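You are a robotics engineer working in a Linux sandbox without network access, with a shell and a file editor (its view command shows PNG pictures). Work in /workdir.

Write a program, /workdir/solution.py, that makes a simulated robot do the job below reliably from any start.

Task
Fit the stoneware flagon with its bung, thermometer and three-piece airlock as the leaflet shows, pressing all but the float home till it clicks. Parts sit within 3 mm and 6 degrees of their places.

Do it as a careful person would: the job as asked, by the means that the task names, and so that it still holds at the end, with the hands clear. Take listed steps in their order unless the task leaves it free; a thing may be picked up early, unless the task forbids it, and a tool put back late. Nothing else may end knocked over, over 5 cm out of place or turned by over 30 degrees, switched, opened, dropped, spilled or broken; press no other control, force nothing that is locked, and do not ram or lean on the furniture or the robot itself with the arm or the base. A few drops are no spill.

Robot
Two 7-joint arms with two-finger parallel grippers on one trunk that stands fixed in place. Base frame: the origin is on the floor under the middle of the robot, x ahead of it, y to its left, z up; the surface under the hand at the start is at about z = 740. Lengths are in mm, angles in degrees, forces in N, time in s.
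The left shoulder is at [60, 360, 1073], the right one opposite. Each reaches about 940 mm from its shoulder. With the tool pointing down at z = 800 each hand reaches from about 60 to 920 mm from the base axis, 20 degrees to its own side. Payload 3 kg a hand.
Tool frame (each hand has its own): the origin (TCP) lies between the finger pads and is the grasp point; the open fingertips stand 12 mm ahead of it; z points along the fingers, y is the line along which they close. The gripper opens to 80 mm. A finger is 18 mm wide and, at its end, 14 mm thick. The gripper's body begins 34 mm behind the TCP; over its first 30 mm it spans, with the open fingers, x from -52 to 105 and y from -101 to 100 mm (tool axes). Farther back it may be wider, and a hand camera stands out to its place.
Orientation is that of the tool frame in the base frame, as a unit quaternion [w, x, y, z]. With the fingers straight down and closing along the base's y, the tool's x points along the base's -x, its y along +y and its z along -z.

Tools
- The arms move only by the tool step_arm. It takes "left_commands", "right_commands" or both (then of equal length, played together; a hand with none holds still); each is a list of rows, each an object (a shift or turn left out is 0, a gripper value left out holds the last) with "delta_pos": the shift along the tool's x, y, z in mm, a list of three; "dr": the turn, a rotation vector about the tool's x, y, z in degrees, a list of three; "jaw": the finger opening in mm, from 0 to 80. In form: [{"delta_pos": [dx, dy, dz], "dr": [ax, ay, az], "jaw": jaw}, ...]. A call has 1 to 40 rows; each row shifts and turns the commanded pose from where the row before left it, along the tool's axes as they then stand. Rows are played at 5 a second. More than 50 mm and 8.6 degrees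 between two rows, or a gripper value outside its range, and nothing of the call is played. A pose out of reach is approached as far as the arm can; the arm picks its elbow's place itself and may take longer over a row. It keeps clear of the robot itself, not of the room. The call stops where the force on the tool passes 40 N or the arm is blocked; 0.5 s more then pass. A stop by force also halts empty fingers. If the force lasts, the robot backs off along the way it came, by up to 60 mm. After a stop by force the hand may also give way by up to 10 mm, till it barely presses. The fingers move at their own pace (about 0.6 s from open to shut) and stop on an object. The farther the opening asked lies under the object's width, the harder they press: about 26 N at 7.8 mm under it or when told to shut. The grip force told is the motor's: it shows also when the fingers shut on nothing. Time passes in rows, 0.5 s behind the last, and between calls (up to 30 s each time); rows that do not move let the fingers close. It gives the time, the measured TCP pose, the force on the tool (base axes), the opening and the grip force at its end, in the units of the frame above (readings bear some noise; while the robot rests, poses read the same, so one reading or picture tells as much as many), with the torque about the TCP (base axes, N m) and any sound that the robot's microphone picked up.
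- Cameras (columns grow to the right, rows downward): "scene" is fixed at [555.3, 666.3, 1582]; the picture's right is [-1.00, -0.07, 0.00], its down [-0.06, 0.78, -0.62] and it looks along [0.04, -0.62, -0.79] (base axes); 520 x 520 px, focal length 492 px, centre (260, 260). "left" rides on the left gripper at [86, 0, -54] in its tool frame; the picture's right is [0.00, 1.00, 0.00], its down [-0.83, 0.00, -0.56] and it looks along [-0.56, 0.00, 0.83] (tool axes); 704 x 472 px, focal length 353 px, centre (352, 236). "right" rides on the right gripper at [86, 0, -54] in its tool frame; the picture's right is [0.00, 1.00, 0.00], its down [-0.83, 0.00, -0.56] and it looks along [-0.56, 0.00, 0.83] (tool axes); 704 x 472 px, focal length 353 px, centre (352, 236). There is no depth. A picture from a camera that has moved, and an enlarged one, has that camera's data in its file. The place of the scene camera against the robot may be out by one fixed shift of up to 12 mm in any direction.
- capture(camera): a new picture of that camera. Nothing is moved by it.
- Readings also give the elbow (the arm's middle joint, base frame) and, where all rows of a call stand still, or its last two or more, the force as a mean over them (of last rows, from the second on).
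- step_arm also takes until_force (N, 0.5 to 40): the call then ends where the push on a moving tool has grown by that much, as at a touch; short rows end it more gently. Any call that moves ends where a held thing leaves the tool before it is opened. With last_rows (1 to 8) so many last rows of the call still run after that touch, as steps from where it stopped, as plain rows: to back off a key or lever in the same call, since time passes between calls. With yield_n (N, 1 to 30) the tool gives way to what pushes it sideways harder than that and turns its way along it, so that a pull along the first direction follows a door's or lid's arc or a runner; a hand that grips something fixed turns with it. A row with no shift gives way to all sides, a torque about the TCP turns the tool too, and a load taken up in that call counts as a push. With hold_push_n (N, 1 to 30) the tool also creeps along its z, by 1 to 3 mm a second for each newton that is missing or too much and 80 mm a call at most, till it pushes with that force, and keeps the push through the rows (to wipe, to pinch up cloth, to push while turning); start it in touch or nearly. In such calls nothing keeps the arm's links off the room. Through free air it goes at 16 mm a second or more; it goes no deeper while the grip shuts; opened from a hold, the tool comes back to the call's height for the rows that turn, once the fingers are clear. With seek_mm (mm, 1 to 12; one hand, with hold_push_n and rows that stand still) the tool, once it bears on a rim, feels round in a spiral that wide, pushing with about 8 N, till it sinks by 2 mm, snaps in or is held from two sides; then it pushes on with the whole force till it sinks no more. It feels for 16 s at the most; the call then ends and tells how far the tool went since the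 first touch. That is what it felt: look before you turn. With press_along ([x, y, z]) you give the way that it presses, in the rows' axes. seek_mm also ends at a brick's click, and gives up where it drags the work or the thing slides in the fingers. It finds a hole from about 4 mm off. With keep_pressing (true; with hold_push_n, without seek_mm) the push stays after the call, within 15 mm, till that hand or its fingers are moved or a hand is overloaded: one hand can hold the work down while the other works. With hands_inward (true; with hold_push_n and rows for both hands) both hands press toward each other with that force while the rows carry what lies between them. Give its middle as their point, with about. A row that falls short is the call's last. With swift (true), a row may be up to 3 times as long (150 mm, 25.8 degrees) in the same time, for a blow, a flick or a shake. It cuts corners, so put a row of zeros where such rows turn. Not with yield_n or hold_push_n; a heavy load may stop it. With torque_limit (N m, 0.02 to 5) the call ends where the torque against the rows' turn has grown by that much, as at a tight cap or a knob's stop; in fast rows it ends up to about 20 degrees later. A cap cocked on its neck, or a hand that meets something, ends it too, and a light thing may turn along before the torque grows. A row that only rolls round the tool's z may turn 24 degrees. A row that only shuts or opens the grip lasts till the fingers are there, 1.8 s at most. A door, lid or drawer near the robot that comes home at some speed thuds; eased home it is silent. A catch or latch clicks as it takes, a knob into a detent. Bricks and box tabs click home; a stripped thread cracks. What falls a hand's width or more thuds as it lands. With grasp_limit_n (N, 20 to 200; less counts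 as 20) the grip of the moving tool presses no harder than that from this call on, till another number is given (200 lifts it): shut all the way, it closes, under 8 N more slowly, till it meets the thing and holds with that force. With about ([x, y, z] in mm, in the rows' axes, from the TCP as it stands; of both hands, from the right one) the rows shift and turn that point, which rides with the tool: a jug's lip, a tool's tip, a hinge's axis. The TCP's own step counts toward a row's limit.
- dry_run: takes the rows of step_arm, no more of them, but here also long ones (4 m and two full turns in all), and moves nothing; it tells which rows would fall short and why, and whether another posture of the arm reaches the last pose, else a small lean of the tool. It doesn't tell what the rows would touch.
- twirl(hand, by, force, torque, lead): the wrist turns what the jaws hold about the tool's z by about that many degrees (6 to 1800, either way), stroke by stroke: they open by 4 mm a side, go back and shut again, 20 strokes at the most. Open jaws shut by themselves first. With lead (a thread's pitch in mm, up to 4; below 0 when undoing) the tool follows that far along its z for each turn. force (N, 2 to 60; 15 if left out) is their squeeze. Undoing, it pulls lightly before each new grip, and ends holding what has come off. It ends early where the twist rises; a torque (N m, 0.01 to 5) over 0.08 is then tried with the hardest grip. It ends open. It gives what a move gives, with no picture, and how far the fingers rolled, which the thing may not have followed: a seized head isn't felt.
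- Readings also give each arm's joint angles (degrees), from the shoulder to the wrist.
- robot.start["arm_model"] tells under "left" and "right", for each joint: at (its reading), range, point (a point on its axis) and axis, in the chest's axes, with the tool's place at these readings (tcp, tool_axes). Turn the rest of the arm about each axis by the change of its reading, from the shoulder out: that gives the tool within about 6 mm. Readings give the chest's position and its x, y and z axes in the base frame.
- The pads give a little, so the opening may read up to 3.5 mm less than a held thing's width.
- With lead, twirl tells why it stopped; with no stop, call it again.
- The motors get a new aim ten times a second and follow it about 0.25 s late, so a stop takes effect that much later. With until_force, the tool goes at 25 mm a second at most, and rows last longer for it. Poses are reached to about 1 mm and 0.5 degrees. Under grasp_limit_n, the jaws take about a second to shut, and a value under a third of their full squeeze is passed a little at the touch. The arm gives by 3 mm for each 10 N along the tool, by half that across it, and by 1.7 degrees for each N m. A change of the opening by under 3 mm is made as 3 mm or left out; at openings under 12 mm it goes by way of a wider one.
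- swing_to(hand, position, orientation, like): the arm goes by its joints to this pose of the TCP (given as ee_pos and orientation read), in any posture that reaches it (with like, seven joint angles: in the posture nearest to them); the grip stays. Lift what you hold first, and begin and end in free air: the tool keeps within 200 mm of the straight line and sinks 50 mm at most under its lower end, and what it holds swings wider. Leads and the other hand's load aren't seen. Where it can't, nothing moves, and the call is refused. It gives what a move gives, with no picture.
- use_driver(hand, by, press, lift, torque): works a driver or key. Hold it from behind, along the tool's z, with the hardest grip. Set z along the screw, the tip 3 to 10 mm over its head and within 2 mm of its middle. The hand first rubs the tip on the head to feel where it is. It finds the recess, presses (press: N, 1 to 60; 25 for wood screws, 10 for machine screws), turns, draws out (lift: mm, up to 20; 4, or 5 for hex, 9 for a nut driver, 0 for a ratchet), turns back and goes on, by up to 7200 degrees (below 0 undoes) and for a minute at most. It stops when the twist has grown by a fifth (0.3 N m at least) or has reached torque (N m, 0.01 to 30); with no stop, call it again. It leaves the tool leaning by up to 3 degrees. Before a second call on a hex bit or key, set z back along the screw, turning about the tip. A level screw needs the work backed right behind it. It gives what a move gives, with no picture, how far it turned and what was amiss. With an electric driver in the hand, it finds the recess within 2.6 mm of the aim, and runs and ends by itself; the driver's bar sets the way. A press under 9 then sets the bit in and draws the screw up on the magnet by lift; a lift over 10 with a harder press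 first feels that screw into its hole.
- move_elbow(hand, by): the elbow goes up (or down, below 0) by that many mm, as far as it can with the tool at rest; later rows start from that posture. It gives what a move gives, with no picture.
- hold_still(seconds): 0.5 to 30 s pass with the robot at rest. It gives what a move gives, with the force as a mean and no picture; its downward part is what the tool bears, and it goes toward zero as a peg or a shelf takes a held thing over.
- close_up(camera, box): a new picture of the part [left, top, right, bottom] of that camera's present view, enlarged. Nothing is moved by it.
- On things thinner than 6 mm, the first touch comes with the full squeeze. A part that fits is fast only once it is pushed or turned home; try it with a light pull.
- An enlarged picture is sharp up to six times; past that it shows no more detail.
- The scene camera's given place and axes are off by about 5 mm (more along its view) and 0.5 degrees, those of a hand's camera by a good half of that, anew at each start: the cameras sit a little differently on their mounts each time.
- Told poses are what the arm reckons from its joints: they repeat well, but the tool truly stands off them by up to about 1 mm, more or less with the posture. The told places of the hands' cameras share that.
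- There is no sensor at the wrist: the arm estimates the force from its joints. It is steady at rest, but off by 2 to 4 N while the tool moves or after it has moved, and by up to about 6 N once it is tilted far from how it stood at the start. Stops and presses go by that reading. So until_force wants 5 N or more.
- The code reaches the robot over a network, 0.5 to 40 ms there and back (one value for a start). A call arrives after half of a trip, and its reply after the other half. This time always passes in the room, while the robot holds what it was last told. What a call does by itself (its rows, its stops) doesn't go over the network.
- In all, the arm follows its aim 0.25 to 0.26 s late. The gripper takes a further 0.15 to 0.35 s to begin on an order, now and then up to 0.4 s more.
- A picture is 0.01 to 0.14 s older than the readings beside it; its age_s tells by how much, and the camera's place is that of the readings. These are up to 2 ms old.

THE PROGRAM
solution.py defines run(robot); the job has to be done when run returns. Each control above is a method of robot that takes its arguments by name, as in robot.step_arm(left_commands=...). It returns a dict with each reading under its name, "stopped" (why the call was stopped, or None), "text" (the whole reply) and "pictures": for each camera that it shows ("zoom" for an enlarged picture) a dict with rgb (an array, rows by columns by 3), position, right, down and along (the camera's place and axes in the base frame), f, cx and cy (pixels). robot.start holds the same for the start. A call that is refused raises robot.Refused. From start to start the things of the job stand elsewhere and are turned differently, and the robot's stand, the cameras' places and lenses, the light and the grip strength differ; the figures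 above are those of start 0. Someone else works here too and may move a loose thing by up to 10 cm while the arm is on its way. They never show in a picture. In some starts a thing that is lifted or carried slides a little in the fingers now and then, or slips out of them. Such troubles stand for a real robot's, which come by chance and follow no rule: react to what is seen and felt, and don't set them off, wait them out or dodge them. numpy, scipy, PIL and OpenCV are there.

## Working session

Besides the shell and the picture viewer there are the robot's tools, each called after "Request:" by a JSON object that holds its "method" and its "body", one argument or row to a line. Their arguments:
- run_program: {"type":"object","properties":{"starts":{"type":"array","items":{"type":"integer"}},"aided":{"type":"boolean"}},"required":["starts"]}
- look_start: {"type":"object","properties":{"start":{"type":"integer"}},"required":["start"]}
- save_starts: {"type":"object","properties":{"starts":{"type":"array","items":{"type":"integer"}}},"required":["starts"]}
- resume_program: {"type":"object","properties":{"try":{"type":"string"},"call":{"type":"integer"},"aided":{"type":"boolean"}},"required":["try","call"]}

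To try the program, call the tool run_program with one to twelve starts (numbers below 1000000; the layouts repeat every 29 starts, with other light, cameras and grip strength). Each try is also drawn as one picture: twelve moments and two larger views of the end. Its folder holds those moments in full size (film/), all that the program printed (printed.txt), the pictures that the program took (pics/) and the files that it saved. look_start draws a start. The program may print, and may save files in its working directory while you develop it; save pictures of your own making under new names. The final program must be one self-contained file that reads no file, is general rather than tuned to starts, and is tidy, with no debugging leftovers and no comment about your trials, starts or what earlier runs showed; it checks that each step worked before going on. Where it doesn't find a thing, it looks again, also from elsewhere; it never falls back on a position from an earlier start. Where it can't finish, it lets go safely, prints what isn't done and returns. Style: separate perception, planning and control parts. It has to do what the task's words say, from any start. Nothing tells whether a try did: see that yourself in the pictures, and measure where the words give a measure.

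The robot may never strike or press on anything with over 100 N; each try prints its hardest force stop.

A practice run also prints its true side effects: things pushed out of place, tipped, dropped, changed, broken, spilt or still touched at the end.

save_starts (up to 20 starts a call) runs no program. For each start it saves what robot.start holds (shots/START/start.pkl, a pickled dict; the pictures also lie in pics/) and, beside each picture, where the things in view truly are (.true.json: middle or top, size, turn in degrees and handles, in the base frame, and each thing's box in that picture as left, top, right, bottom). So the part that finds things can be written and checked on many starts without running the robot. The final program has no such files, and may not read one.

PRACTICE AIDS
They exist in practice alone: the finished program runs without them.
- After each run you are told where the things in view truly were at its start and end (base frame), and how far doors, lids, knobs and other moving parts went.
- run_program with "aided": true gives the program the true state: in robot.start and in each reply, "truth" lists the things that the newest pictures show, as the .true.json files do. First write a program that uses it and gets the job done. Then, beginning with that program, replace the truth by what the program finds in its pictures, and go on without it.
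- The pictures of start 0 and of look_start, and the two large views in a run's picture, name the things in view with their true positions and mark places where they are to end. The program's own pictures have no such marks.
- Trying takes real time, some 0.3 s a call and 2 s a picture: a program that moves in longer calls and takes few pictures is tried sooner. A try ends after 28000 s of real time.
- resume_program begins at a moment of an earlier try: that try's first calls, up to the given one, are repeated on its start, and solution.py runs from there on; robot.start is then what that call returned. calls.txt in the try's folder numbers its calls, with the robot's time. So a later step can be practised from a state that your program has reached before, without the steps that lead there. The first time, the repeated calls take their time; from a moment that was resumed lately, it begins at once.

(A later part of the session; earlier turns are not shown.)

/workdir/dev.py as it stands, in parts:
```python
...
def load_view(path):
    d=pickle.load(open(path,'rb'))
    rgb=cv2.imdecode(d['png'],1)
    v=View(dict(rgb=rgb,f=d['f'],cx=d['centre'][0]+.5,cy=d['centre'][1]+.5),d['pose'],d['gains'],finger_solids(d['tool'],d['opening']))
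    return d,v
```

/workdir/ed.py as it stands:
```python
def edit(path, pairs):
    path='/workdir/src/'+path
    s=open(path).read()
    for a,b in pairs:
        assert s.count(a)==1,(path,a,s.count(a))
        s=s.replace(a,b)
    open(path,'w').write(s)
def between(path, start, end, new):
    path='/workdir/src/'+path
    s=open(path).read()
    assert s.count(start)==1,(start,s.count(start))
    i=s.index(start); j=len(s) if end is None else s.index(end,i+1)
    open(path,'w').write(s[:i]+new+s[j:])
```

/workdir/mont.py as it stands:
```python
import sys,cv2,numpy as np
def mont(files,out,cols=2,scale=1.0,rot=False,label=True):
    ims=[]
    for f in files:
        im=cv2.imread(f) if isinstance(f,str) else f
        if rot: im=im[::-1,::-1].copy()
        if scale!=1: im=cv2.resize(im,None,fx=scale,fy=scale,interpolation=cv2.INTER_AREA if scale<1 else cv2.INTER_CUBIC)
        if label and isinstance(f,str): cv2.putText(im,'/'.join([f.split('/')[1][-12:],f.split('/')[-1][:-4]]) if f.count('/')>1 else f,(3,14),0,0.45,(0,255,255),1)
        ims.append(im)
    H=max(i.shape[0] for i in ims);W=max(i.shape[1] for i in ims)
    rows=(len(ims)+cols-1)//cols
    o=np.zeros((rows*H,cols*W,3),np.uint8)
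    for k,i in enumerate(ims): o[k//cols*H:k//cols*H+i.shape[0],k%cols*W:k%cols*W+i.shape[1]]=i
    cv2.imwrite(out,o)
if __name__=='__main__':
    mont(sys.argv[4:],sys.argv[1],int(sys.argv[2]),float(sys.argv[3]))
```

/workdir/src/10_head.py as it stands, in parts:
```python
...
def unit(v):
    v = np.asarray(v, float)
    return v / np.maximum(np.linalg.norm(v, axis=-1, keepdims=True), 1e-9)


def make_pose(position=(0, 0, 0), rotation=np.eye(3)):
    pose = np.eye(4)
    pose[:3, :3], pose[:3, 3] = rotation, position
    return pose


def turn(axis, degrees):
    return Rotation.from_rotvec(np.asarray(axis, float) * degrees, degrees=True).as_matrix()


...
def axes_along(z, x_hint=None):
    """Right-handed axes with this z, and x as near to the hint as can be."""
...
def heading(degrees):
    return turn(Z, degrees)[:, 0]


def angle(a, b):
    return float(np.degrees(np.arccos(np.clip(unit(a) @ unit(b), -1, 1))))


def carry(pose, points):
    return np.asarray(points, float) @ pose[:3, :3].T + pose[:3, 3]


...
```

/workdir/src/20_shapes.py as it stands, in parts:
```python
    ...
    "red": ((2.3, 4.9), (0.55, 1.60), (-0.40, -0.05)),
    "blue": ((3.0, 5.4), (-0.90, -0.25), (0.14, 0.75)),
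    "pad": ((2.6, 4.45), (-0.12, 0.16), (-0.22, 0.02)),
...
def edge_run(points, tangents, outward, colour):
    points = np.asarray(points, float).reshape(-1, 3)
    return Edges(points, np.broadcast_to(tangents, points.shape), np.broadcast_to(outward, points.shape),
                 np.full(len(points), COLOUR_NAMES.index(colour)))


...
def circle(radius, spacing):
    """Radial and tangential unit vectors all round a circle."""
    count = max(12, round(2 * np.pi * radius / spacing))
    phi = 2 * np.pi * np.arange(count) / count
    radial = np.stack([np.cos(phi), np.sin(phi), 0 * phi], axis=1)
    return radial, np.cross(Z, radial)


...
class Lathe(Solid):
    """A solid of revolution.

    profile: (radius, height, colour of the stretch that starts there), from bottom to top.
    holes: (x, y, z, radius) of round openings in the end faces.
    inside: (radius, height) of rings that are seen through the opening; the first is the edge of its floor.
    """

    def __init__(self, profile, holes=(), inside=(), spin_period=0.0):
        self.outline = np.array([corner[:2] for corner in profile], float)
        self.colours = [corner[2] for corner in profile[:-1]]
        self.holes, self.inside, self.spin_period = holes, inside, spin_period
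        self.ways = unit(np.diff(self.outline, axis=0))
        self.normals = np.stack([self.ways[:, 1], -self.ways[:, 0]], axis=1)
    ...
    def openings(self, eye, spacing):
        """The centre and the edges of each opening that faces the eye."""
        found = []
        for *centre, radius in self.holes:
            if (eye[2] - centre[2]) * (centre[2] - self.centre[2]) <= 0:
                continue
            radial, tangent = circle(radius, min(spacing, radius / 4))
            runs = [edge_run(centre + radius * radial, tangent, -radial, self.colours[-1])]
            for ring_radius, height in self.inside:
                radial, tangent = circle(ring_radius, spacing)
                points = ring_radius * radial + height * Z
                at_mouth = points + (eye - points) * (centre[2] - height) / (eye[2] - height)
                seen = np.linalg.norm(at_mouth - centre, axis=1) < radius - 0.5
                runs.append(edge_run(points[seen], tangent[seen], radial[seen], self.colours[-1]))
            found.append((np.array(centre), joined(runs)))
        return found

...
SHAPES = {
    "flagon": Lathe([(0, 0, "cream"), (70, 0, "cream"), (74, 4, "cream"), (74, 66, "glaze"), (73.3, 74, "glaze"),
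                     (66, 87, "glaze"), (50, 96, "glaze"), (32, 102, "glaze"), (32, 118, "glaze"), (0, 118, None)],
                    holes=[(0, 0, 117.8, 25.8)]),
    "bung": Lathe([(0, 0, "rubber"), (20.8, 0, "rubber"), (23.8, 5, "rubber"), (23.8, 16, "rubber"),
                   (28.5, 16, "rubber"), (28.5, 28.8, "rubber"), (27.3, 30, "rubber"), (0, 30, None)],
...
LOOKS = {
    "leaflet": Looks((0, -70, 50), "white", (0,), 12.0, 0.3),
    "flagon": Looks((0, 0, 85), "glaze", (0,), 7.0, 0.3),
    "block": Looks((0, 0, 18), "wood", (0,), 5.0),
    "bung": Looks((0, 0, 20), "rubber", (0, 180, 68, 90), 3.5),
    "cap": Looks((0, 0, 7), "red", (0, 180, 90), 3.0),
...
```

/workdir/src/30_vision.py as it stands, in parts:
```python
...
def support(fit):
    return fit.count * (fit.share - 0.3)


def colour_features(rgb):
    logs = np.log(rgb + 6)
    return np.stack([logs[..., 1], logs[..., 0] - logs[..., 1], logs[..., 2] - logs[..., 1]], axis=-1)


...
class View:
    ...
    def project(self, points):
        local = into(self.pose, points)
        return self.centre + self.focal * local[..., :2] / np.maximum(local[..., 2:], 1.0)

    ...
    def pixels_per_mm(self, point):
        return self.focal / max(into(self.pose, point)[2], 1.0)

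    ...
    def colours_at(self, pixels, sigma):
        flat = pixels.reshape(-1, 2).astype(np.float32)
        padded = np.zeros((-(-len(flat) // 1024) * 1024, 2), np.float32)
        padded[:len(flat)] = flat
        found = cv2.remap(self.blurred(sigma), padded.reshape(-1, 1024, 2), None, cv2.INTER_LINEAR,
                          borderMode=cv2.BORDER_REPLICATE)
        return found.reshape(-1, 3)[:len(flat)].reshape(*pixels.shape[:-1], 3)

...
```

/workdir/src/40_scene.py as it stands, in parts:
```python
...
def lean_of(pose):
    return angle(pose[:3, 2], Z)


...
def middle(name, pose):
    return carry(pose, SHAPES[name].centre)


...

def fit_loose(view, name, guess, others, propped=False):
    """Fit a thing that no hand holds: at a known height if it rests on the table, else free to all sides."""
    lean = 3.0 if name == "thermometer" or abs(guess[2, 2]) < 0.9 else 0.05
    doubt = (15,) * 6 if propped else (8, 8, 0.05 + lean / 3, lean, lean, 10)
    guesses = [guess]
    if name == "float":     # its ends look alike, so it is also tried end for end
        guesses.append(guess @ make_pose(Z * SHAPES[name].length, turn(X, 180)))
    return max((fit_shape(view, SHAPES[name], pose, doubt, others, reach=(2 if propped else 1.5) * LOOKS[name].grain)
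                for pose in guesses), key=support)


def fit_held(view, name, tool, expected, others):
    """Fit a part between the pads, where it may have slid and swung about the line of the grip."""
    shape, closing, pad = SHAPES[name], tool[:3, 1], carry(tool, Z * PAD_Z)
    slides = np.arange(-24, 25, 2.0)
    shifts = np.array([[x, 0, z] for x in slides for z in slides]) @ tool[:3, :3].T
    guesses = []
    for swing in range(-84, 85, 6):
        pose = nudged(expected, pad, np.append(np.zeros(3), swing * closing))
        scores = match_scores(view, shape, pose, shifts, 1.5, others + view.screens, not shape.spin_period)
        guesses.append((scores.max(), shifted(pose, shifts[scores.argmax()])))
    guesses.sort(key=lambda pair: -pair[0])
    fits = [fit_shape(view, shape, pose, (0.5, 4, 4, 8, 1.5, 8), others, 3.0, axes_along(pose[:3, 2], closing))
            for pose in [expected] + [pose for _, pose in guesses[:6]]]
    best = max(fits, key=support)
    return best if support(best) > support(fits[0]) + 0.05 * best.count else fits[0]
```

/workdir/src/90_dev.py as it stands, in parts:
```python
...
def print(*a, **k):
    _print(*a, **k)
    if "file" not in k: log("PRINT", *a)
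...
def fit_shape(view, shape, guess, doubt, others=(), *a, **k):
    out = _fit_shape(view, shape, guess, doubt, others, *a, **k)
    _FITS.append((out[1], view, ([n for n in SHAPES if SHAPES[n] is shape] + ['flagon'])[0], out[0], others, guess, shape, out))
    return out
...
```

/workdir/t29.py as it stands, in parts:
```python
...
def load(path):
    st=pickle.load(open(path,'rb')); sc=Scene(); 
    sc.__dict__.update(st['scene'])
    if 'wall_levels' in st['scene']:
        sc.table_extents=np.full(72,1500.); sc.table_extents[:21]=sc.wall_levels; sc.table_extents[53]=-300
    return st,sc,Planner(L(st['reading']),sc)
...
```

View /workdir/v/m.png

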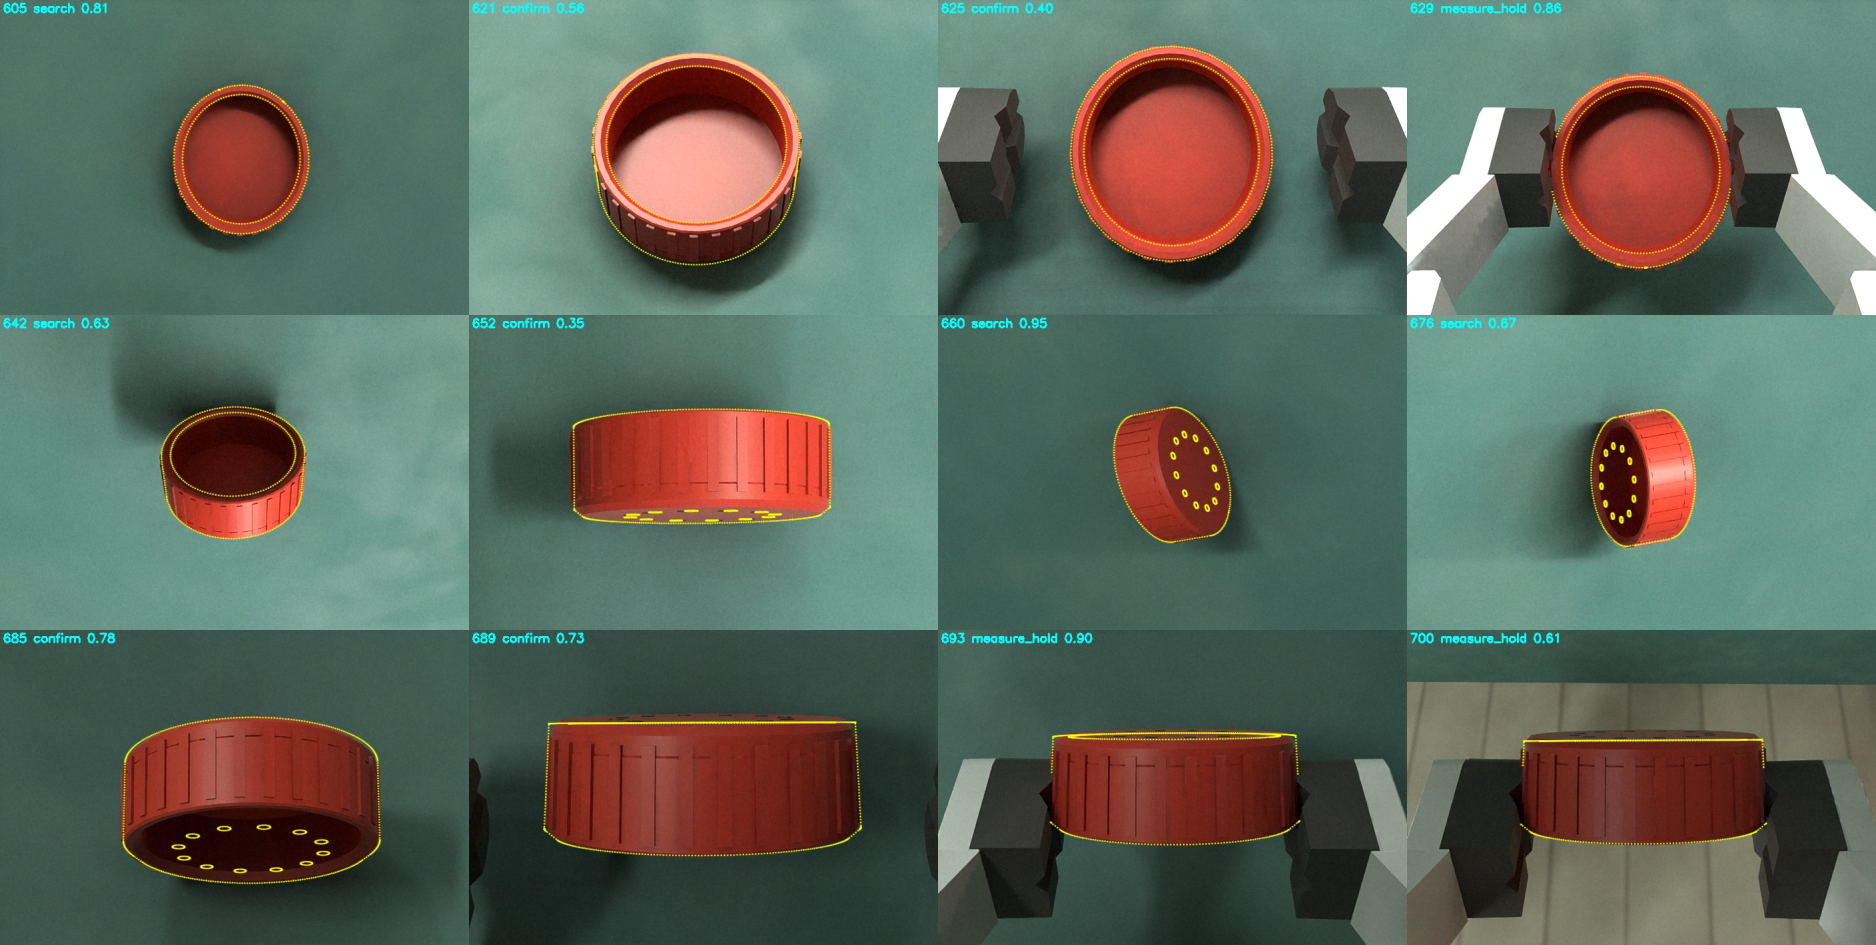

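```bash
cd /workdir && cat > t32.py <<'E'
from dev import *
ims=[]
for n in (625,652,689,588):
    d,v=load_view(f'runs/029_start14/v{n:04d}.pkl')
    im=np.clip(v.rgb[:,:,::-1]*1.3,0,255).astype('u1')
    print(n,v.pixels_per_mm(middle('cap',d['fit'])),im.shape)
    ims.append(im)
mont(ims,'v/m.png',2,1.35)
E
python3 t32.py
```

```text
625 7.536185597729318 (472, 704, 3)
652 10.084025756706595 (472, 704, 3)
689 12.154580920157265 (472, 704, 3)
588 11.792239946311113 (472, 704, 3)
```

View /workdir/v/m.png

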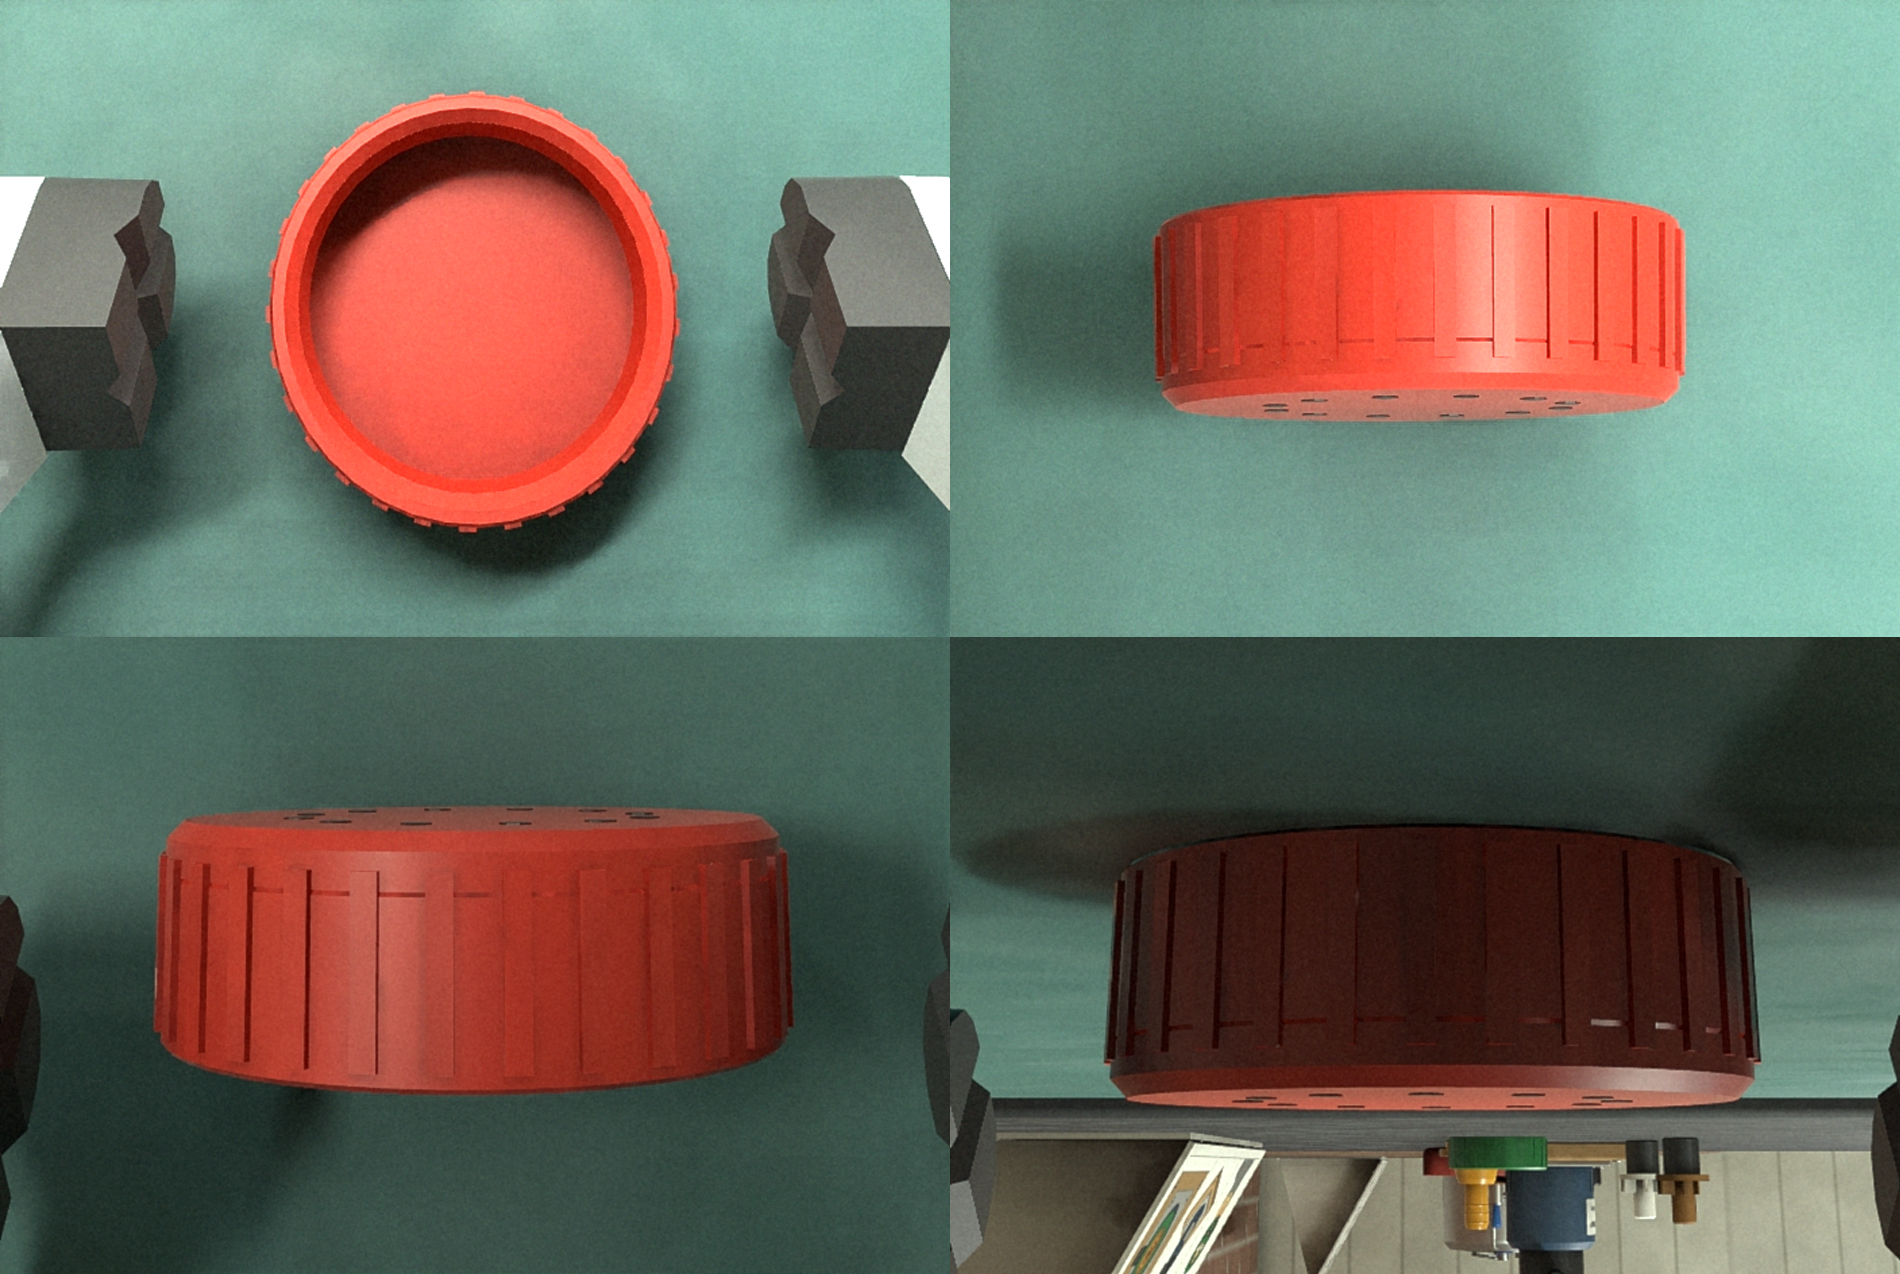

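```bash
cd /workdir && ls runs | tr '\n' ' '; cat > t33.py <<'E'
from dev import *
import collections
L=[]
for f in sorted(glob.glob('runs/02*/v*.pkl')):
    d=pickle.load(open(f,'rb'))
    if d['name'] in('cap','float'): L.append((f,d['name'],d['method'],d['truth'].get(d['name'],{}).get('tilt')))
pickle.dump(L,open('v/capviews.pkl','wb'))
print(collections.Counter((n,m,None if t is None else round(t/45)*45) for f,n,m,t in L))
# vent colours
for f,n,m,t in [l for l in L if l[1]=='cap' and l[3] is not None and l[3]<10][::6]:
    d,v=load_view(f); P=d['fit']
    c=carry(P,[[*10.9*heading(30*k)[:2],13] for k in range(12)]); b=carry(P,[[*10.9*heading(30*k+15)[:2],13] for k in range(12)])
    print(f[5:],m[:7],round(v.pixels_per_mm(c[0]),1),round(90-angle(v.eye-c.mean(0),P[:3,2])),np.median(colour_features(v.colours_at(v.project(c),0.7)),0),np.median(colour_features(v.colours_at(v.project(b),0.7)),0))
print(d['truth']['cap'])
E
python3 t33.py
```

```text
002_start0 003_start0 004_start0 005_start0 006_start0 007_start0 008_start0 009_start0 010_start0 010_start13 010_start18 010_start3 011_start0 012_start0 013_start0 013_start1 013_start2 013_start3 013_start4 013_start5 014_start3 015_start3 016_start3 017_start3 018_start3 019_start3 020_start0 020_start1 020_start2 020_start4 021_start0 022_start1 023_start0 023_start1 023_start2 023_start5 023_start6 023_start7 024_start10 024_start11 024_start12 024_start13 024_start14 024_start15 024_start8 024_start9 025_start10 026_start10 027_start10 028_start15 029_start14 Counter({('cap', 'measure_hold', 180): 123, ('float', 'measure_hold', 0): 54, ('cap', 'measure_hold', 0): 40, ('float', 'confirm', 0): 38, ('cap', 'confirm', 0): 38, ('cap', 'find_at_seat', 0): 16, ('float', 'find_at_seat', 0): 14, ('float', 'confirm', 90): 8, ('float',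 'measure_hold', 90): 4, ('cap', 'confirm', 90): 4, ('cap', 'confirm', None): 2, ('cap', 'confirm', 180): 2, ('cap', 'find_at_seat', 90): 2, ('float', 'measure_hold', 45): 1, ('cap', 'measure_hold', 90): 1})
023_start0/v0240.pkl confirm 8.1 63 [ 3.45  0.49 -0.19] [ 3.87  1.1  -0.33]
023_start0/v0293.pkl find_at 7.7 63 [ 3.45  0.47 -0.19] [ 3.84  1.1  -0.32]
023_start1/v0270.pkl confirm 8.7 33 [ 3.36  0.43 -0.24] [ 3.76  1.05 -0.32]
023_start2/v0299.pkl confirm 8.6 35 [ 3.67  0.29 -0.17] [ 3.94  0.96 -0.26]
023_start5/v0239.pkl confirm 8.1 65 [ 3.46  0.53 -0.19] [ 3.93  1.16 -0.34]
023_start5/v0293.pkl find_at 7.2 66 [ 3.8   0.43 -0.16] [ 4.18  1.11 -0.29]
023_start6/v0270.pkl confirm 9.2 32 [ 3.6   0.32 -0.23] [ 3.8   0.94 -0.3 ]
023_start7/v0229.pkl confirm 8.0 64 [ 3.59  0.45 -0.15] [ 3.99  1.08 -0.29]
023_start7/v0281.pkl find_at 8.3 44 [ 3.35  0.49 -0.18] [ 3.79  1.1  -0.3 ]
024_start11/v0250.pkl measure 8.0 32 [ 4.43  0.05 -0.08] [ 4.48  0.54 -0.12]
024_start14/v0242.pkl measure 7.2 34 [ 3.46  0.18 -0.17] [ 3.63  0.8  -0.23]
024_start8/v0241.pkl measure 7.8 19 [ 3.78  0.29 -0.24] [ 3.84  0.76 -0.27]
024_start9/v0254.pkl measure 7.9 18 [ 3.65  0.31 -0.25] [ 3.85  0.76 -0.28]
028_start15/v0344.pkl confirm 8.3 49 [ 3.33  0.44 -0.17] [ 3.75  1.09 -0.3 ]
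028_start15/v0412.pkl measure 7.3 48 [ 3.12  0.44 -0.19] [ 3.51  1.08 -0.32]
029_start14/v0569.pkl confirm 10.9 2 [ 4.37  0.37 -0.21] [ 4.43  0.36 -0.22]
{'name': 'airlock cap', 'centre': [783.0, 341.0, 747.0], 'size': [38.0, 38.0, 13.0], 'yaw': 32.0, 'tilt': 0, 'foot_top_z': [740.0, 753.0]}
```

```bash
cd /workdir && python3 -c "
import cv2,pickle
from mont import mont
L=[l for l in pickle.load(open('v/capviews.pkl','rb')) if l[1]=='cap' and l[2]=='measure_hold' and l[3] and l[3]>150]
fs=[l[0].replace('/v','/o').replace('.pkl','_cap.jpg') for l in L[::11]]
mont(fs[:12],'v/m.png',4,0.62)
"
```

```text
(no output)
```

View /workdir/v/m.png

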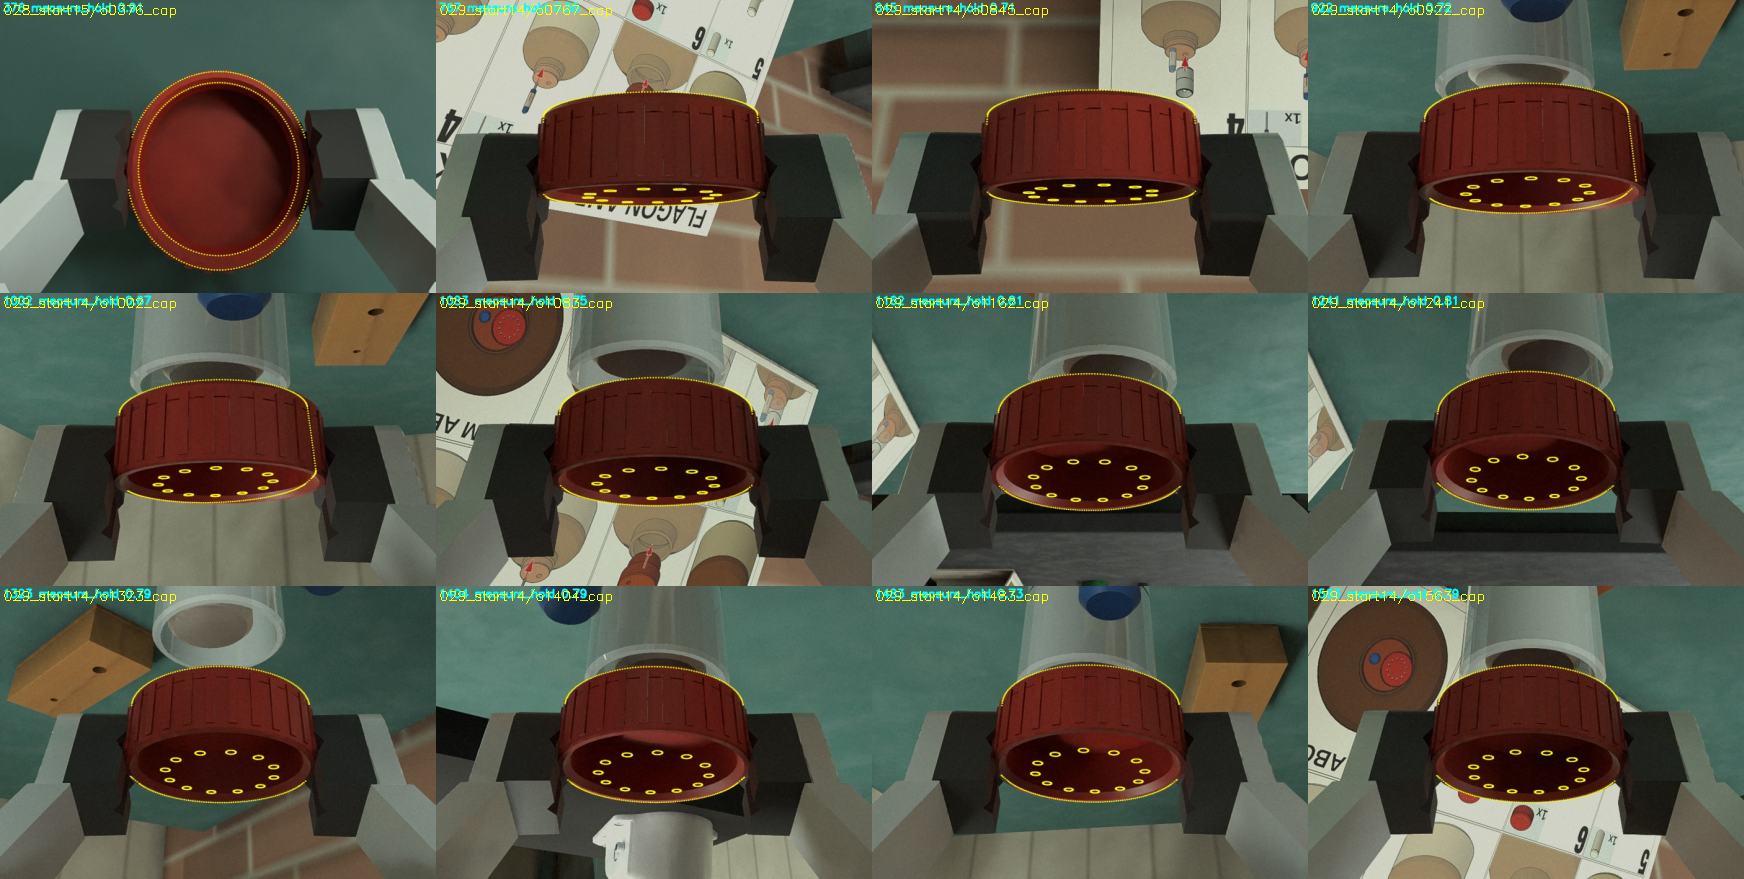

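```bash
cd /workdir && cp -r src src_bak2 && python3 - <<'E'
from ed import *
edit('20_shapes.py',[
('''    "blue": ((3.0''','''    "vent": ((2.6, 4.8), (-0.20, 0.62), (-0.30, 0.10)),
    "blue": ((3.0'''),
('''    holes: (x, y, z, radius) of round openings in the end faces.
''','''    holes: (x, y, z, radius) of round openings in the end faces; the tiny ones are vents, which look grey.
'''),
('''            if (eye[2] - centre[2]) * (centre[2] - self.centre[2]) <= 0:
                continue
            radial, tangent = circle(radius, min(spacing, radius / 4))
            runs = [edge_run(centre + radius * radial, tangent, -radial, self.colours[-1])]
''','''            if radius * unit(eye - centre)[2] * np.sign(centre[2] - self.centre[2]) < 0.3 * spacing:
                continue
            radial, tangent = circle(radius, min(spacing, radius / 4))
            outward, colour = (radial, "vent") if radius < 1 else (-radial, self.colours[-1])
            runs = [edge_run(centre + radius * radial, tangent, outward, colour)]
'''),
])
edit('40_scene.py',[
('''    guesses = [guess]
    if name == "float":     # its ends look alike, so it is also tried end for end
        guesses.append(guess @ make_pose(Z * SHAPES[name].length, turn(X, 180)))
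    return max((fit_shape(view, SHAPES[name], pose, doubt, others, reach=(2 if propped else 1.5) * LOOKS[name].grain)
                for pose in guesses), key=support)
''','''    reach = (2 if propped else 1.5) * LOOKS[name].grain
    return either_way(name, guess, lambda pose: fit_shape(view, SHAPES[name], pose, doubt, others, reach))
'''),
('''def fit_loose(''','''def better(fit, other):
    """The first fit, unless the other one is clearly better."""
    return other if support(other) > support(fit) + 0.05 * other.count else fit


def either_way(name, guess, fit_from):
    """Fit a part from a guess, and also end for end if its outline is the same both ways."""
    fit = fit_from(guess)
    if name not in ("float", "cap"):
        return fit
    return better(fit, fit_from(fit.pose @ make_pose(Z * SHAPES[name].length, turn(X, 180))))


def fit_loose('''),
('''    fits = [fit_shape(view, shape, pose, (0.5, 4, 4, 8, 1.5, 8), others, 3.0, axes_along(pose[:3, 2], closing))
            for pose in [expected] + [pose for _, pose in guesses[:6]]]
    best = max(fits, key=support)
    return best if support(best) > support(fits[0]) + 0.05 * best.count else fits[0]
''','''
    def fit_from(pose):
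        return fit_shape(view, shape, pose, (0.5, 4, 4, 8, 1.5, 8), others, 3.0, axes_along(pose[:3, 2], closing))

    return better(either_way(name, expected, fit_from),
                  max((either_way(name, pose, fit_from) for _, pose in guesses[:6]), key=support))
'''),
])
E
cat > t34.py <<'E'
from dev import *
import sys
from multiprocessing import Pool
L=pickle.load(open('v/capviews.pkl','rb'))
name=sys.argv[1]
L=[l for l in L if l[1]==name and l[2]!='find_at_seat' and l[3] is not None]
big=[l for l in L if '029' in l[0] and l[3]>150 and l[2]=='measure_hold']
L=[l for l in L if l not in big]+big[::8]
if len(sys.argv)>2: exec(sys.argv[2])
def flipped(p): return p@make_pose(Z*SHAPES[name].length,turn(X,180))
def one(l):
    f,n,m,t=l; d,v=load_view(f); P=d['fit']; others=[(SHAPES[k],p) for k,p in d['poses'].items() if k!=name]
    if abs(t-90)>30:
        if (lean_of(P)>90)!=(t>90): P=flipped(P)
    elif name=='cap' and int(f[-8:-4]) in(685,689,693) and '029' in f: P=flipped(P)
    out=[]
    for g in (P,flipped(P)):
        if m=='confirm': fit=fit_loose(v,name,g,others)
        else: fit=either_way(name,g,lambda pose: fit_shape(v,SHAPES[name],pose,(0.5,4,4,8,1.5,8),others,3.0,axes_along(pose[:3,2],d['tool'][:3,1])))
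        out.append((fit.pose[:3,2]@P[:3,2]>0,fit.share,fit.count,np.abs(middle(name,fit.pose)-d['truth'][name]['centre']).max(),abs(lean_of(fit.pose)-t)))
    c=middle(name,P); return f,m,t,round(90-angle(v.eye-c,P[:3,2])),out
with Pool(2) as p: R=p.map(one,L)
for f,m,t,e,o in R:
    if not(o[0][0] and o[1][0]) or o[0][1]<0.6 or o[0][3]>2: print(f[5:],m[:7],t,'elev',e,[(bool(a),round(b,2),c,round(float(x),1),round(y)) for a,b,c,x,y in o])
a=np.array([o[0] for *_,o in R],float); print(len(R),'kept',a[:,0].mean(),'corrected',np.mean([o[1][0] for *_,o in R]),'share',a[:,1].mean(),'err',a[:,3].mean(),'tilt',np.median(a[:,4]))
E
time python3 t34.py cap; time python3 t34.py float
```

```text
023_start6/v0253.pkl confirm 0 elev 35 [(True, 0.65, 514, 2.8, 0), (True, 0.68, 514, 2.6, 0)]
029_start14/v0552.pkl confirm 0 elev 6 [(False, 0.45, 368, 0.5, 180), (False, 0.45, 368, 0.5, 180)]
029_start14/v0569.pkl confirm 0 elev 6 [(True, 0.5, 212, 3.3, 0), (True, 0.5, 212, 3.4, 0)]
029_start14/v0588.pkl confirm 0 elev 5 [(False, 0.62, 367, 1.6, 180), (False, 0.45, 369, 2.2, 180)]
029_start14/v0592.pkl measure 0 elev 4 [(True, 0.66, 196, 3.6, 0), (False, 0.59, 346, 2.6, 179)]
029_start14/v0621.pkl confirm 180 elev -59 [(True, 0.56, 367, 0.5, 0), (True, 0.58, 369, 0.5, 0)]
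029_start14/v0625.pkl confirm 180 elev -89 [(True, 0.43, 332, 0.5, 0), (True, 0.46, 332, 0.5, 0)]
029_start14/v0652.pkl confirm 90 elev 6 [(False, 0.7, 365, 2.1, 3), (False, 0.69, 366, 1.1, 3)]
029_start14/v0669.pkl confirm 90 elev 6 [(False, 0.63, 366, 3.3, 4), (False, 0.66, 366, 1.1, 4)]
029_start14/v0689.pkl confirm 90 elev 4 [(False, 0.77, 213, 2.5, 2), (False, 0.75, 213, 2.5, 2)]
029_start14/v0693.pkl measure 90 elev 5 [(True, 0.77, 180, 0.5, 0), (False, 0.56, 342, 1.2, 1)]
029_start14/v0863.pkl measure 179 elev -11 [(True, 0.74, 310, 2.2, 1), (True, 0.73, 310, 2.2, 1)]
029_start14/v1097.pkl measure 180 elev -17 [(True, 0.68, 309, 2.4, 1), (True, 0.68, 309, 2.5, 1)]
029_start14/v1272.pkl measure 180 elev -24 [(True, 0.6, 309, 1.4, 1), (True, 0.61, 309, 1.4, 1)]
029_start14/v1452.pkl measure 180 elev -23 [(True, 0.67, 310, 2.1, 1), (True, 0.7, 310, 2.1, 1)]
102 kept 0.9509803921568627 corrected 0.9313725490196079 share 0.8665218195095964 err 1.0291957374131833 tilt 0.17021825412000563
020_start4/v0206.pkl confirm 0 elev 65 [(True, 1.0, 191, 0.5, 0), (False, 0.77, 271, 0.1, 180)]
020_start4/v0212.pkl measure 0 elev 41 [(True, 0.95, 133, 0.3, 1), (False, 0.76, 208, 1.4, 177)]
020_start4/v0218.pkl measure 1 elev 41 [(True, 0.96, 127, 0.7, 1), (False, 0.72, 204, 1.4, 175)]
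020_start4/v0222.pkl measure 2 elev 41 [(True, 0.93, 127, 0.4, 2), (False, 0.7, 205, 1.3, 173)]
023_start0/v0205.pkl measure 0 elev 26 [(False, 0.82, 239, 1.1, 179), (False, 0.8, 239, 1.1, 179)]
023_start0/v0212.pkl measure 1 elev 26 [(True, 0.9, 163, 1.4, 0), (False, 0.75, 235, 0.9, 177)]
023_start0/v0216.pkl measure 0 elev 26 [(True, 0.91, 163, 1.4, 0), (False, 0.71, 235, 1.3, 178)]
023_start1/v0189.pkl confirm 0 elev 65 [(True, 0.99, 191, 0.1, 0), (False, 0.76, 271, 0.6, 180)]
023_start1/v0206.pkl measure 2 elev 41 [(True, 0.97, 128, 1.0, 2), (False, 0.7, 203, 1.8, 177)]
023_start2/v0262.pkl confirm 0 elev 81 [(True, 1.0, 191, 0.9, 0), (False, 0.83, 271, 0.8, 180)]
023_start2/v0269.pkl measure 0 elev 56 [(True, 0.91, 135, 0.3, 1), (False, 0.68, 215, 3.8, 177)]
023_start2/v0276.pkl measure 1 elev 56 [(True, 0.92, 131, 0.9, 1), (False, 0.67, 214, 3.5, 175)]
023_start5/v0209.pkl measure 0 elev 26 [(False, 0.81, 216, 0.6, 178), (False, 0.81, 216, 0.6, 178)]
023_start5/v0216.pkl measure 1 elev 27 [(False, 0.71, 217, 0.3, 177), (False, 0.71, 217, 0.3, 177)]
023_start5/v0220.pkl measure 1 elev 24 [(True, 0.87, 137, 1.0, 1), (False, 0.72, 215, 1.1, 176)]
023_start6/v0209.pkl measure 2 elev 38 [(True, 0.91, 126, 1.2, 1), (False, 0.69, 202, 0.4, 173)]
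023_start6/v0213.pkl measure 1 elev 40 [(True, 0.92, 126, 1.1, 1), (False, 0.67, 203, 0.6, 176)]
023_start7/v0195.pkl confirm 0 elev 17 [(False, 0.85, 274, 0.4, 180), (False, 0.85, 274, 0.4, 180)]
023_start7/v0206.pkl measure 3 elev 14 [(False, 0.72, 225, 1.7, 173), (False, 0.72, 225, 1.7, 173)]
024_start11/v0195.pkl measure 0 elev 24 [(False, 0.84, 216, 0.7, 178), (False, 0.84, 216, 0.7, 178)]
024_start11/v0202.pkl measure 1 elev 25 [(True, 0.99, 140, 0.3, 0), (False, 0.78, 216, 0.7, 178)]
024_start11/v0206.pkl measure 0 elev 25 [(True, 0.96, 140, 0.5, 0), (False, 0.75, 215, 1.1, 178)]
024_start11/v0211.pkl measure 0 elev 30 [(True, 0.58, 170, 29.3, 1), (True, 0.59, 170, 29.3, 1)]
024_start12/v0261.pkl measure 0 elev 42 [(False, 0.79, 201, 1.2, 177), (False, 0.79, 201, 1.2, 177)]
024_start12/v0268.pkl measure 1 elev 42 [(True, 0.98, 126, 0.3, 1), (False, 0.75, 204, 1.0, 175)]
024_start12/v0272.pkl measure 1 elev 42 [(True, 0.98, 125, 0.4, 1), (False, 0.75, 201, 1.8, 175)]
024_start12/v0277.pkl measure 1 elev 41 [(False, 0.6, 133, 2.0, 175), (False, 0.6, 133, 2.0, 175)]
024_start12/v0292.pkl confirm 0 elev 43 [(True, 0.25, 118, 7.5, 9), (False, 0.31, 189, 8.3, 171)]
024_start12/v0294.pkl confirm 0 elev -50 [(False, 0.75, 97, 391.3, 104), (False, 0.73, 95, 390.7, 100)]
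024_start13/v0222.pkl measure 0 elev 26 [(True, 1.0, 138, 0.9, 0), (False, 0.78, 215, 0.7, 178)]
024_start13/v0230.pkl measure 1 elev 27 [(True, 0.96, 138, 0.5, 0), (False, 0.73, 213, 0.9, 177)]
024_start13/v0234.pkl measure 1 elev 26 [(False, 0.8, 214, 0.3, 177), (False, 0.79, 214, 0.3, 177)]
024_start13/v0239.pkl measure 0 elev 25 [(False, 0.75, 127, 3.9, 179), (False, 0.74, 127, 4.0, 179)]
024_start14/v0194.pkl measure 0 elev 26 [(False, 0.82, 215, 0.5, 178), (False, 0.82, 215, 0.5, 178)]
024_start14/v0201.pkl measure 0 elev 27 [(True, 0.97, 137, 0.4, 1), (False, 0.77, 215, 1.0, 178)]
024_start14/v0205.pkl measure 1 elev 28 [(True, 0.88, 138, 0.6, 0), (False, 0.69, 215, 0.3, 175)]
024_start14/v0210.pkl measure 1 elev 26 [(False, 0.8, 130, 0.6, 176), (False, 0.8, 130, 0.6, 176)]
024_start8/v0190.pkl confirm 0 elev 28 [(False, 0.72, 274, 1.5, 180), (True, 0.97, 191, 0.9, 0)]
024_start8/v0194.pkl measure 0 elev 26 [(True, 0.98, 140, 0.9, 1), (False, 0.78, 218, 1.6, 175)]
024_start8/v0202.pkl measure 0 elev 27 [(False, 0.73, 219, 1.3, 179), (False, 0.73, 219, 1.3, 179)]
024_start8/v0206.pkl measure 0 elev 26 [(False, 0.79, 219, 0.8, 178), (False, 0.8, 219, 0.8, 178)]
024_start8/v0211.pkl measure 0 elev 27 [(False, 0.7, 132, 1.4, 179), (False, 0.7, 132, 1.4, 179)]
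024_start9/v0191.pkl measure 0 elev 26 [(False, 0.81, 214, 0.2, 178), (False, 0.83, 213, 0.2, 178)]
024_start9/v0198.pkl measure 0 elev 26 [(True, 0.76, 135, 1.2, 1), (False, 0.62, 214, 0.4, 177)]
024_start9/v0202.pkl measure 1 elev 26 [(True, 0.71, 134, 0.8, 0), (False, 0.61, 212, 0.5, 175)]
024_start9/v0207.pkl measure 0 elev 5 [(True, 0.47, 157, 23.3, 28), (False, 0.48, 160, 23.2, 148)]
024_start9/v0215.pkl measure 10 elev 24 [(False, 0.69, 217, 1.4, 162), (False, 0.71, 216, 1.4, 162)]
024_start9/v0221.pkl measure 3 elev 26 [(False, 0.82, 214, 1.3, 176), (False, 0.83, 214, 1.3, 176)]
024_start9/v0225.pkl measure 0 elev 26 [(True, 0.96, 138, 0.6, 0), (False, 0.73, 215, 0.4, 178)]
024_start9/v0230.pkl measure 0 elev 33 [(True, 0.62, 162, 27.2, 0), (True, 0.6, 162, 27.2, 0)]
028_start15/v0305.pkl confirm 0 elev 65 [(True, 1.0, 191, 0.7, 0), (False, 0.76, 271, 0.7, 180)]
028_start15/v0311.pkl measure 0 elev 42 [(True, 0.98, 137, 0.5, 1), (False, 0.74, 213, 0.8, 177)]
029_start14/v0529.pkl measure 5 elev -6 [(True, 0.73, 157, 1.3, 1), (False, 0.75, 151, 1.6, 173)]
105 kept 0.8095238095238095 corrected 0.5238095238095238 share 0.8918730821097312 err 5.349418945297686 tilt 0.5385293584556194
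real	0m11.468s
user	0m21.212s
sys	0m0.576s

real	0m9.247s
user	0m16.721s
sys	0m0.556s
```

```bash
cd /workdir && python3 - <<'E'
from dev import *
L=[l for l in pickle.load(open('v/capviews.pkl','rb')) if l[1]=='float' and l[3] is not None and l[2]!='find_at_seat']
S=[l for l in L if l[3]>40]+[l for l in L if l[3]<=40][::9]
ims=[]
for f,n,m,t in S[:24]:
    d,v=load_view(f); im=np.clip(v.rgb[:,:,::-1],0,255).astype('u1')[:,116:588].copy()
    cv2.putText(im,f'{f[5:-4]} {t}',(3,24),0,0.8,(0,255,255),2); ims.append(im)
mont(ims,'v/m.png',6,0.66)
E
ls runs/029_start14/o*float* | tr '\n' ' '
```

```text
runs/029_start14/o0395_float.jpg runs/029_start14/o0399_float.jpg runs/029_start14/o0403_float.jpg runs/029_start14/o0416_float.jpg runs/029_start14/o0429_float.jpg runs/029_start14/o0431_float.jpg runs/029_start14/o0435_float.jpg runs/029_start14/o0445_float.jpg runs/029_start14/o0455_float.jpg runs/029_start14/o0457_float.jpg runs/029_start14/o0461_float.jpg runs/029_start14/o0471_float.jpg runs/029_start14/o0481_float.jpg runs/029_start14/o0484_float.jpg runs/029_start14/o0488_float.jpg runs/029_start14/o0498_float.jpg runs/029_start14/o0510_float.jpg runs/029_start14/o0513_float.jpg runs/029_start14/o0517_float.jpg runs/029_start14/o0524_float.jpg runs/029_start14/o0529_float.jpg runs/029_start14/o0540_float.jpg 
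```

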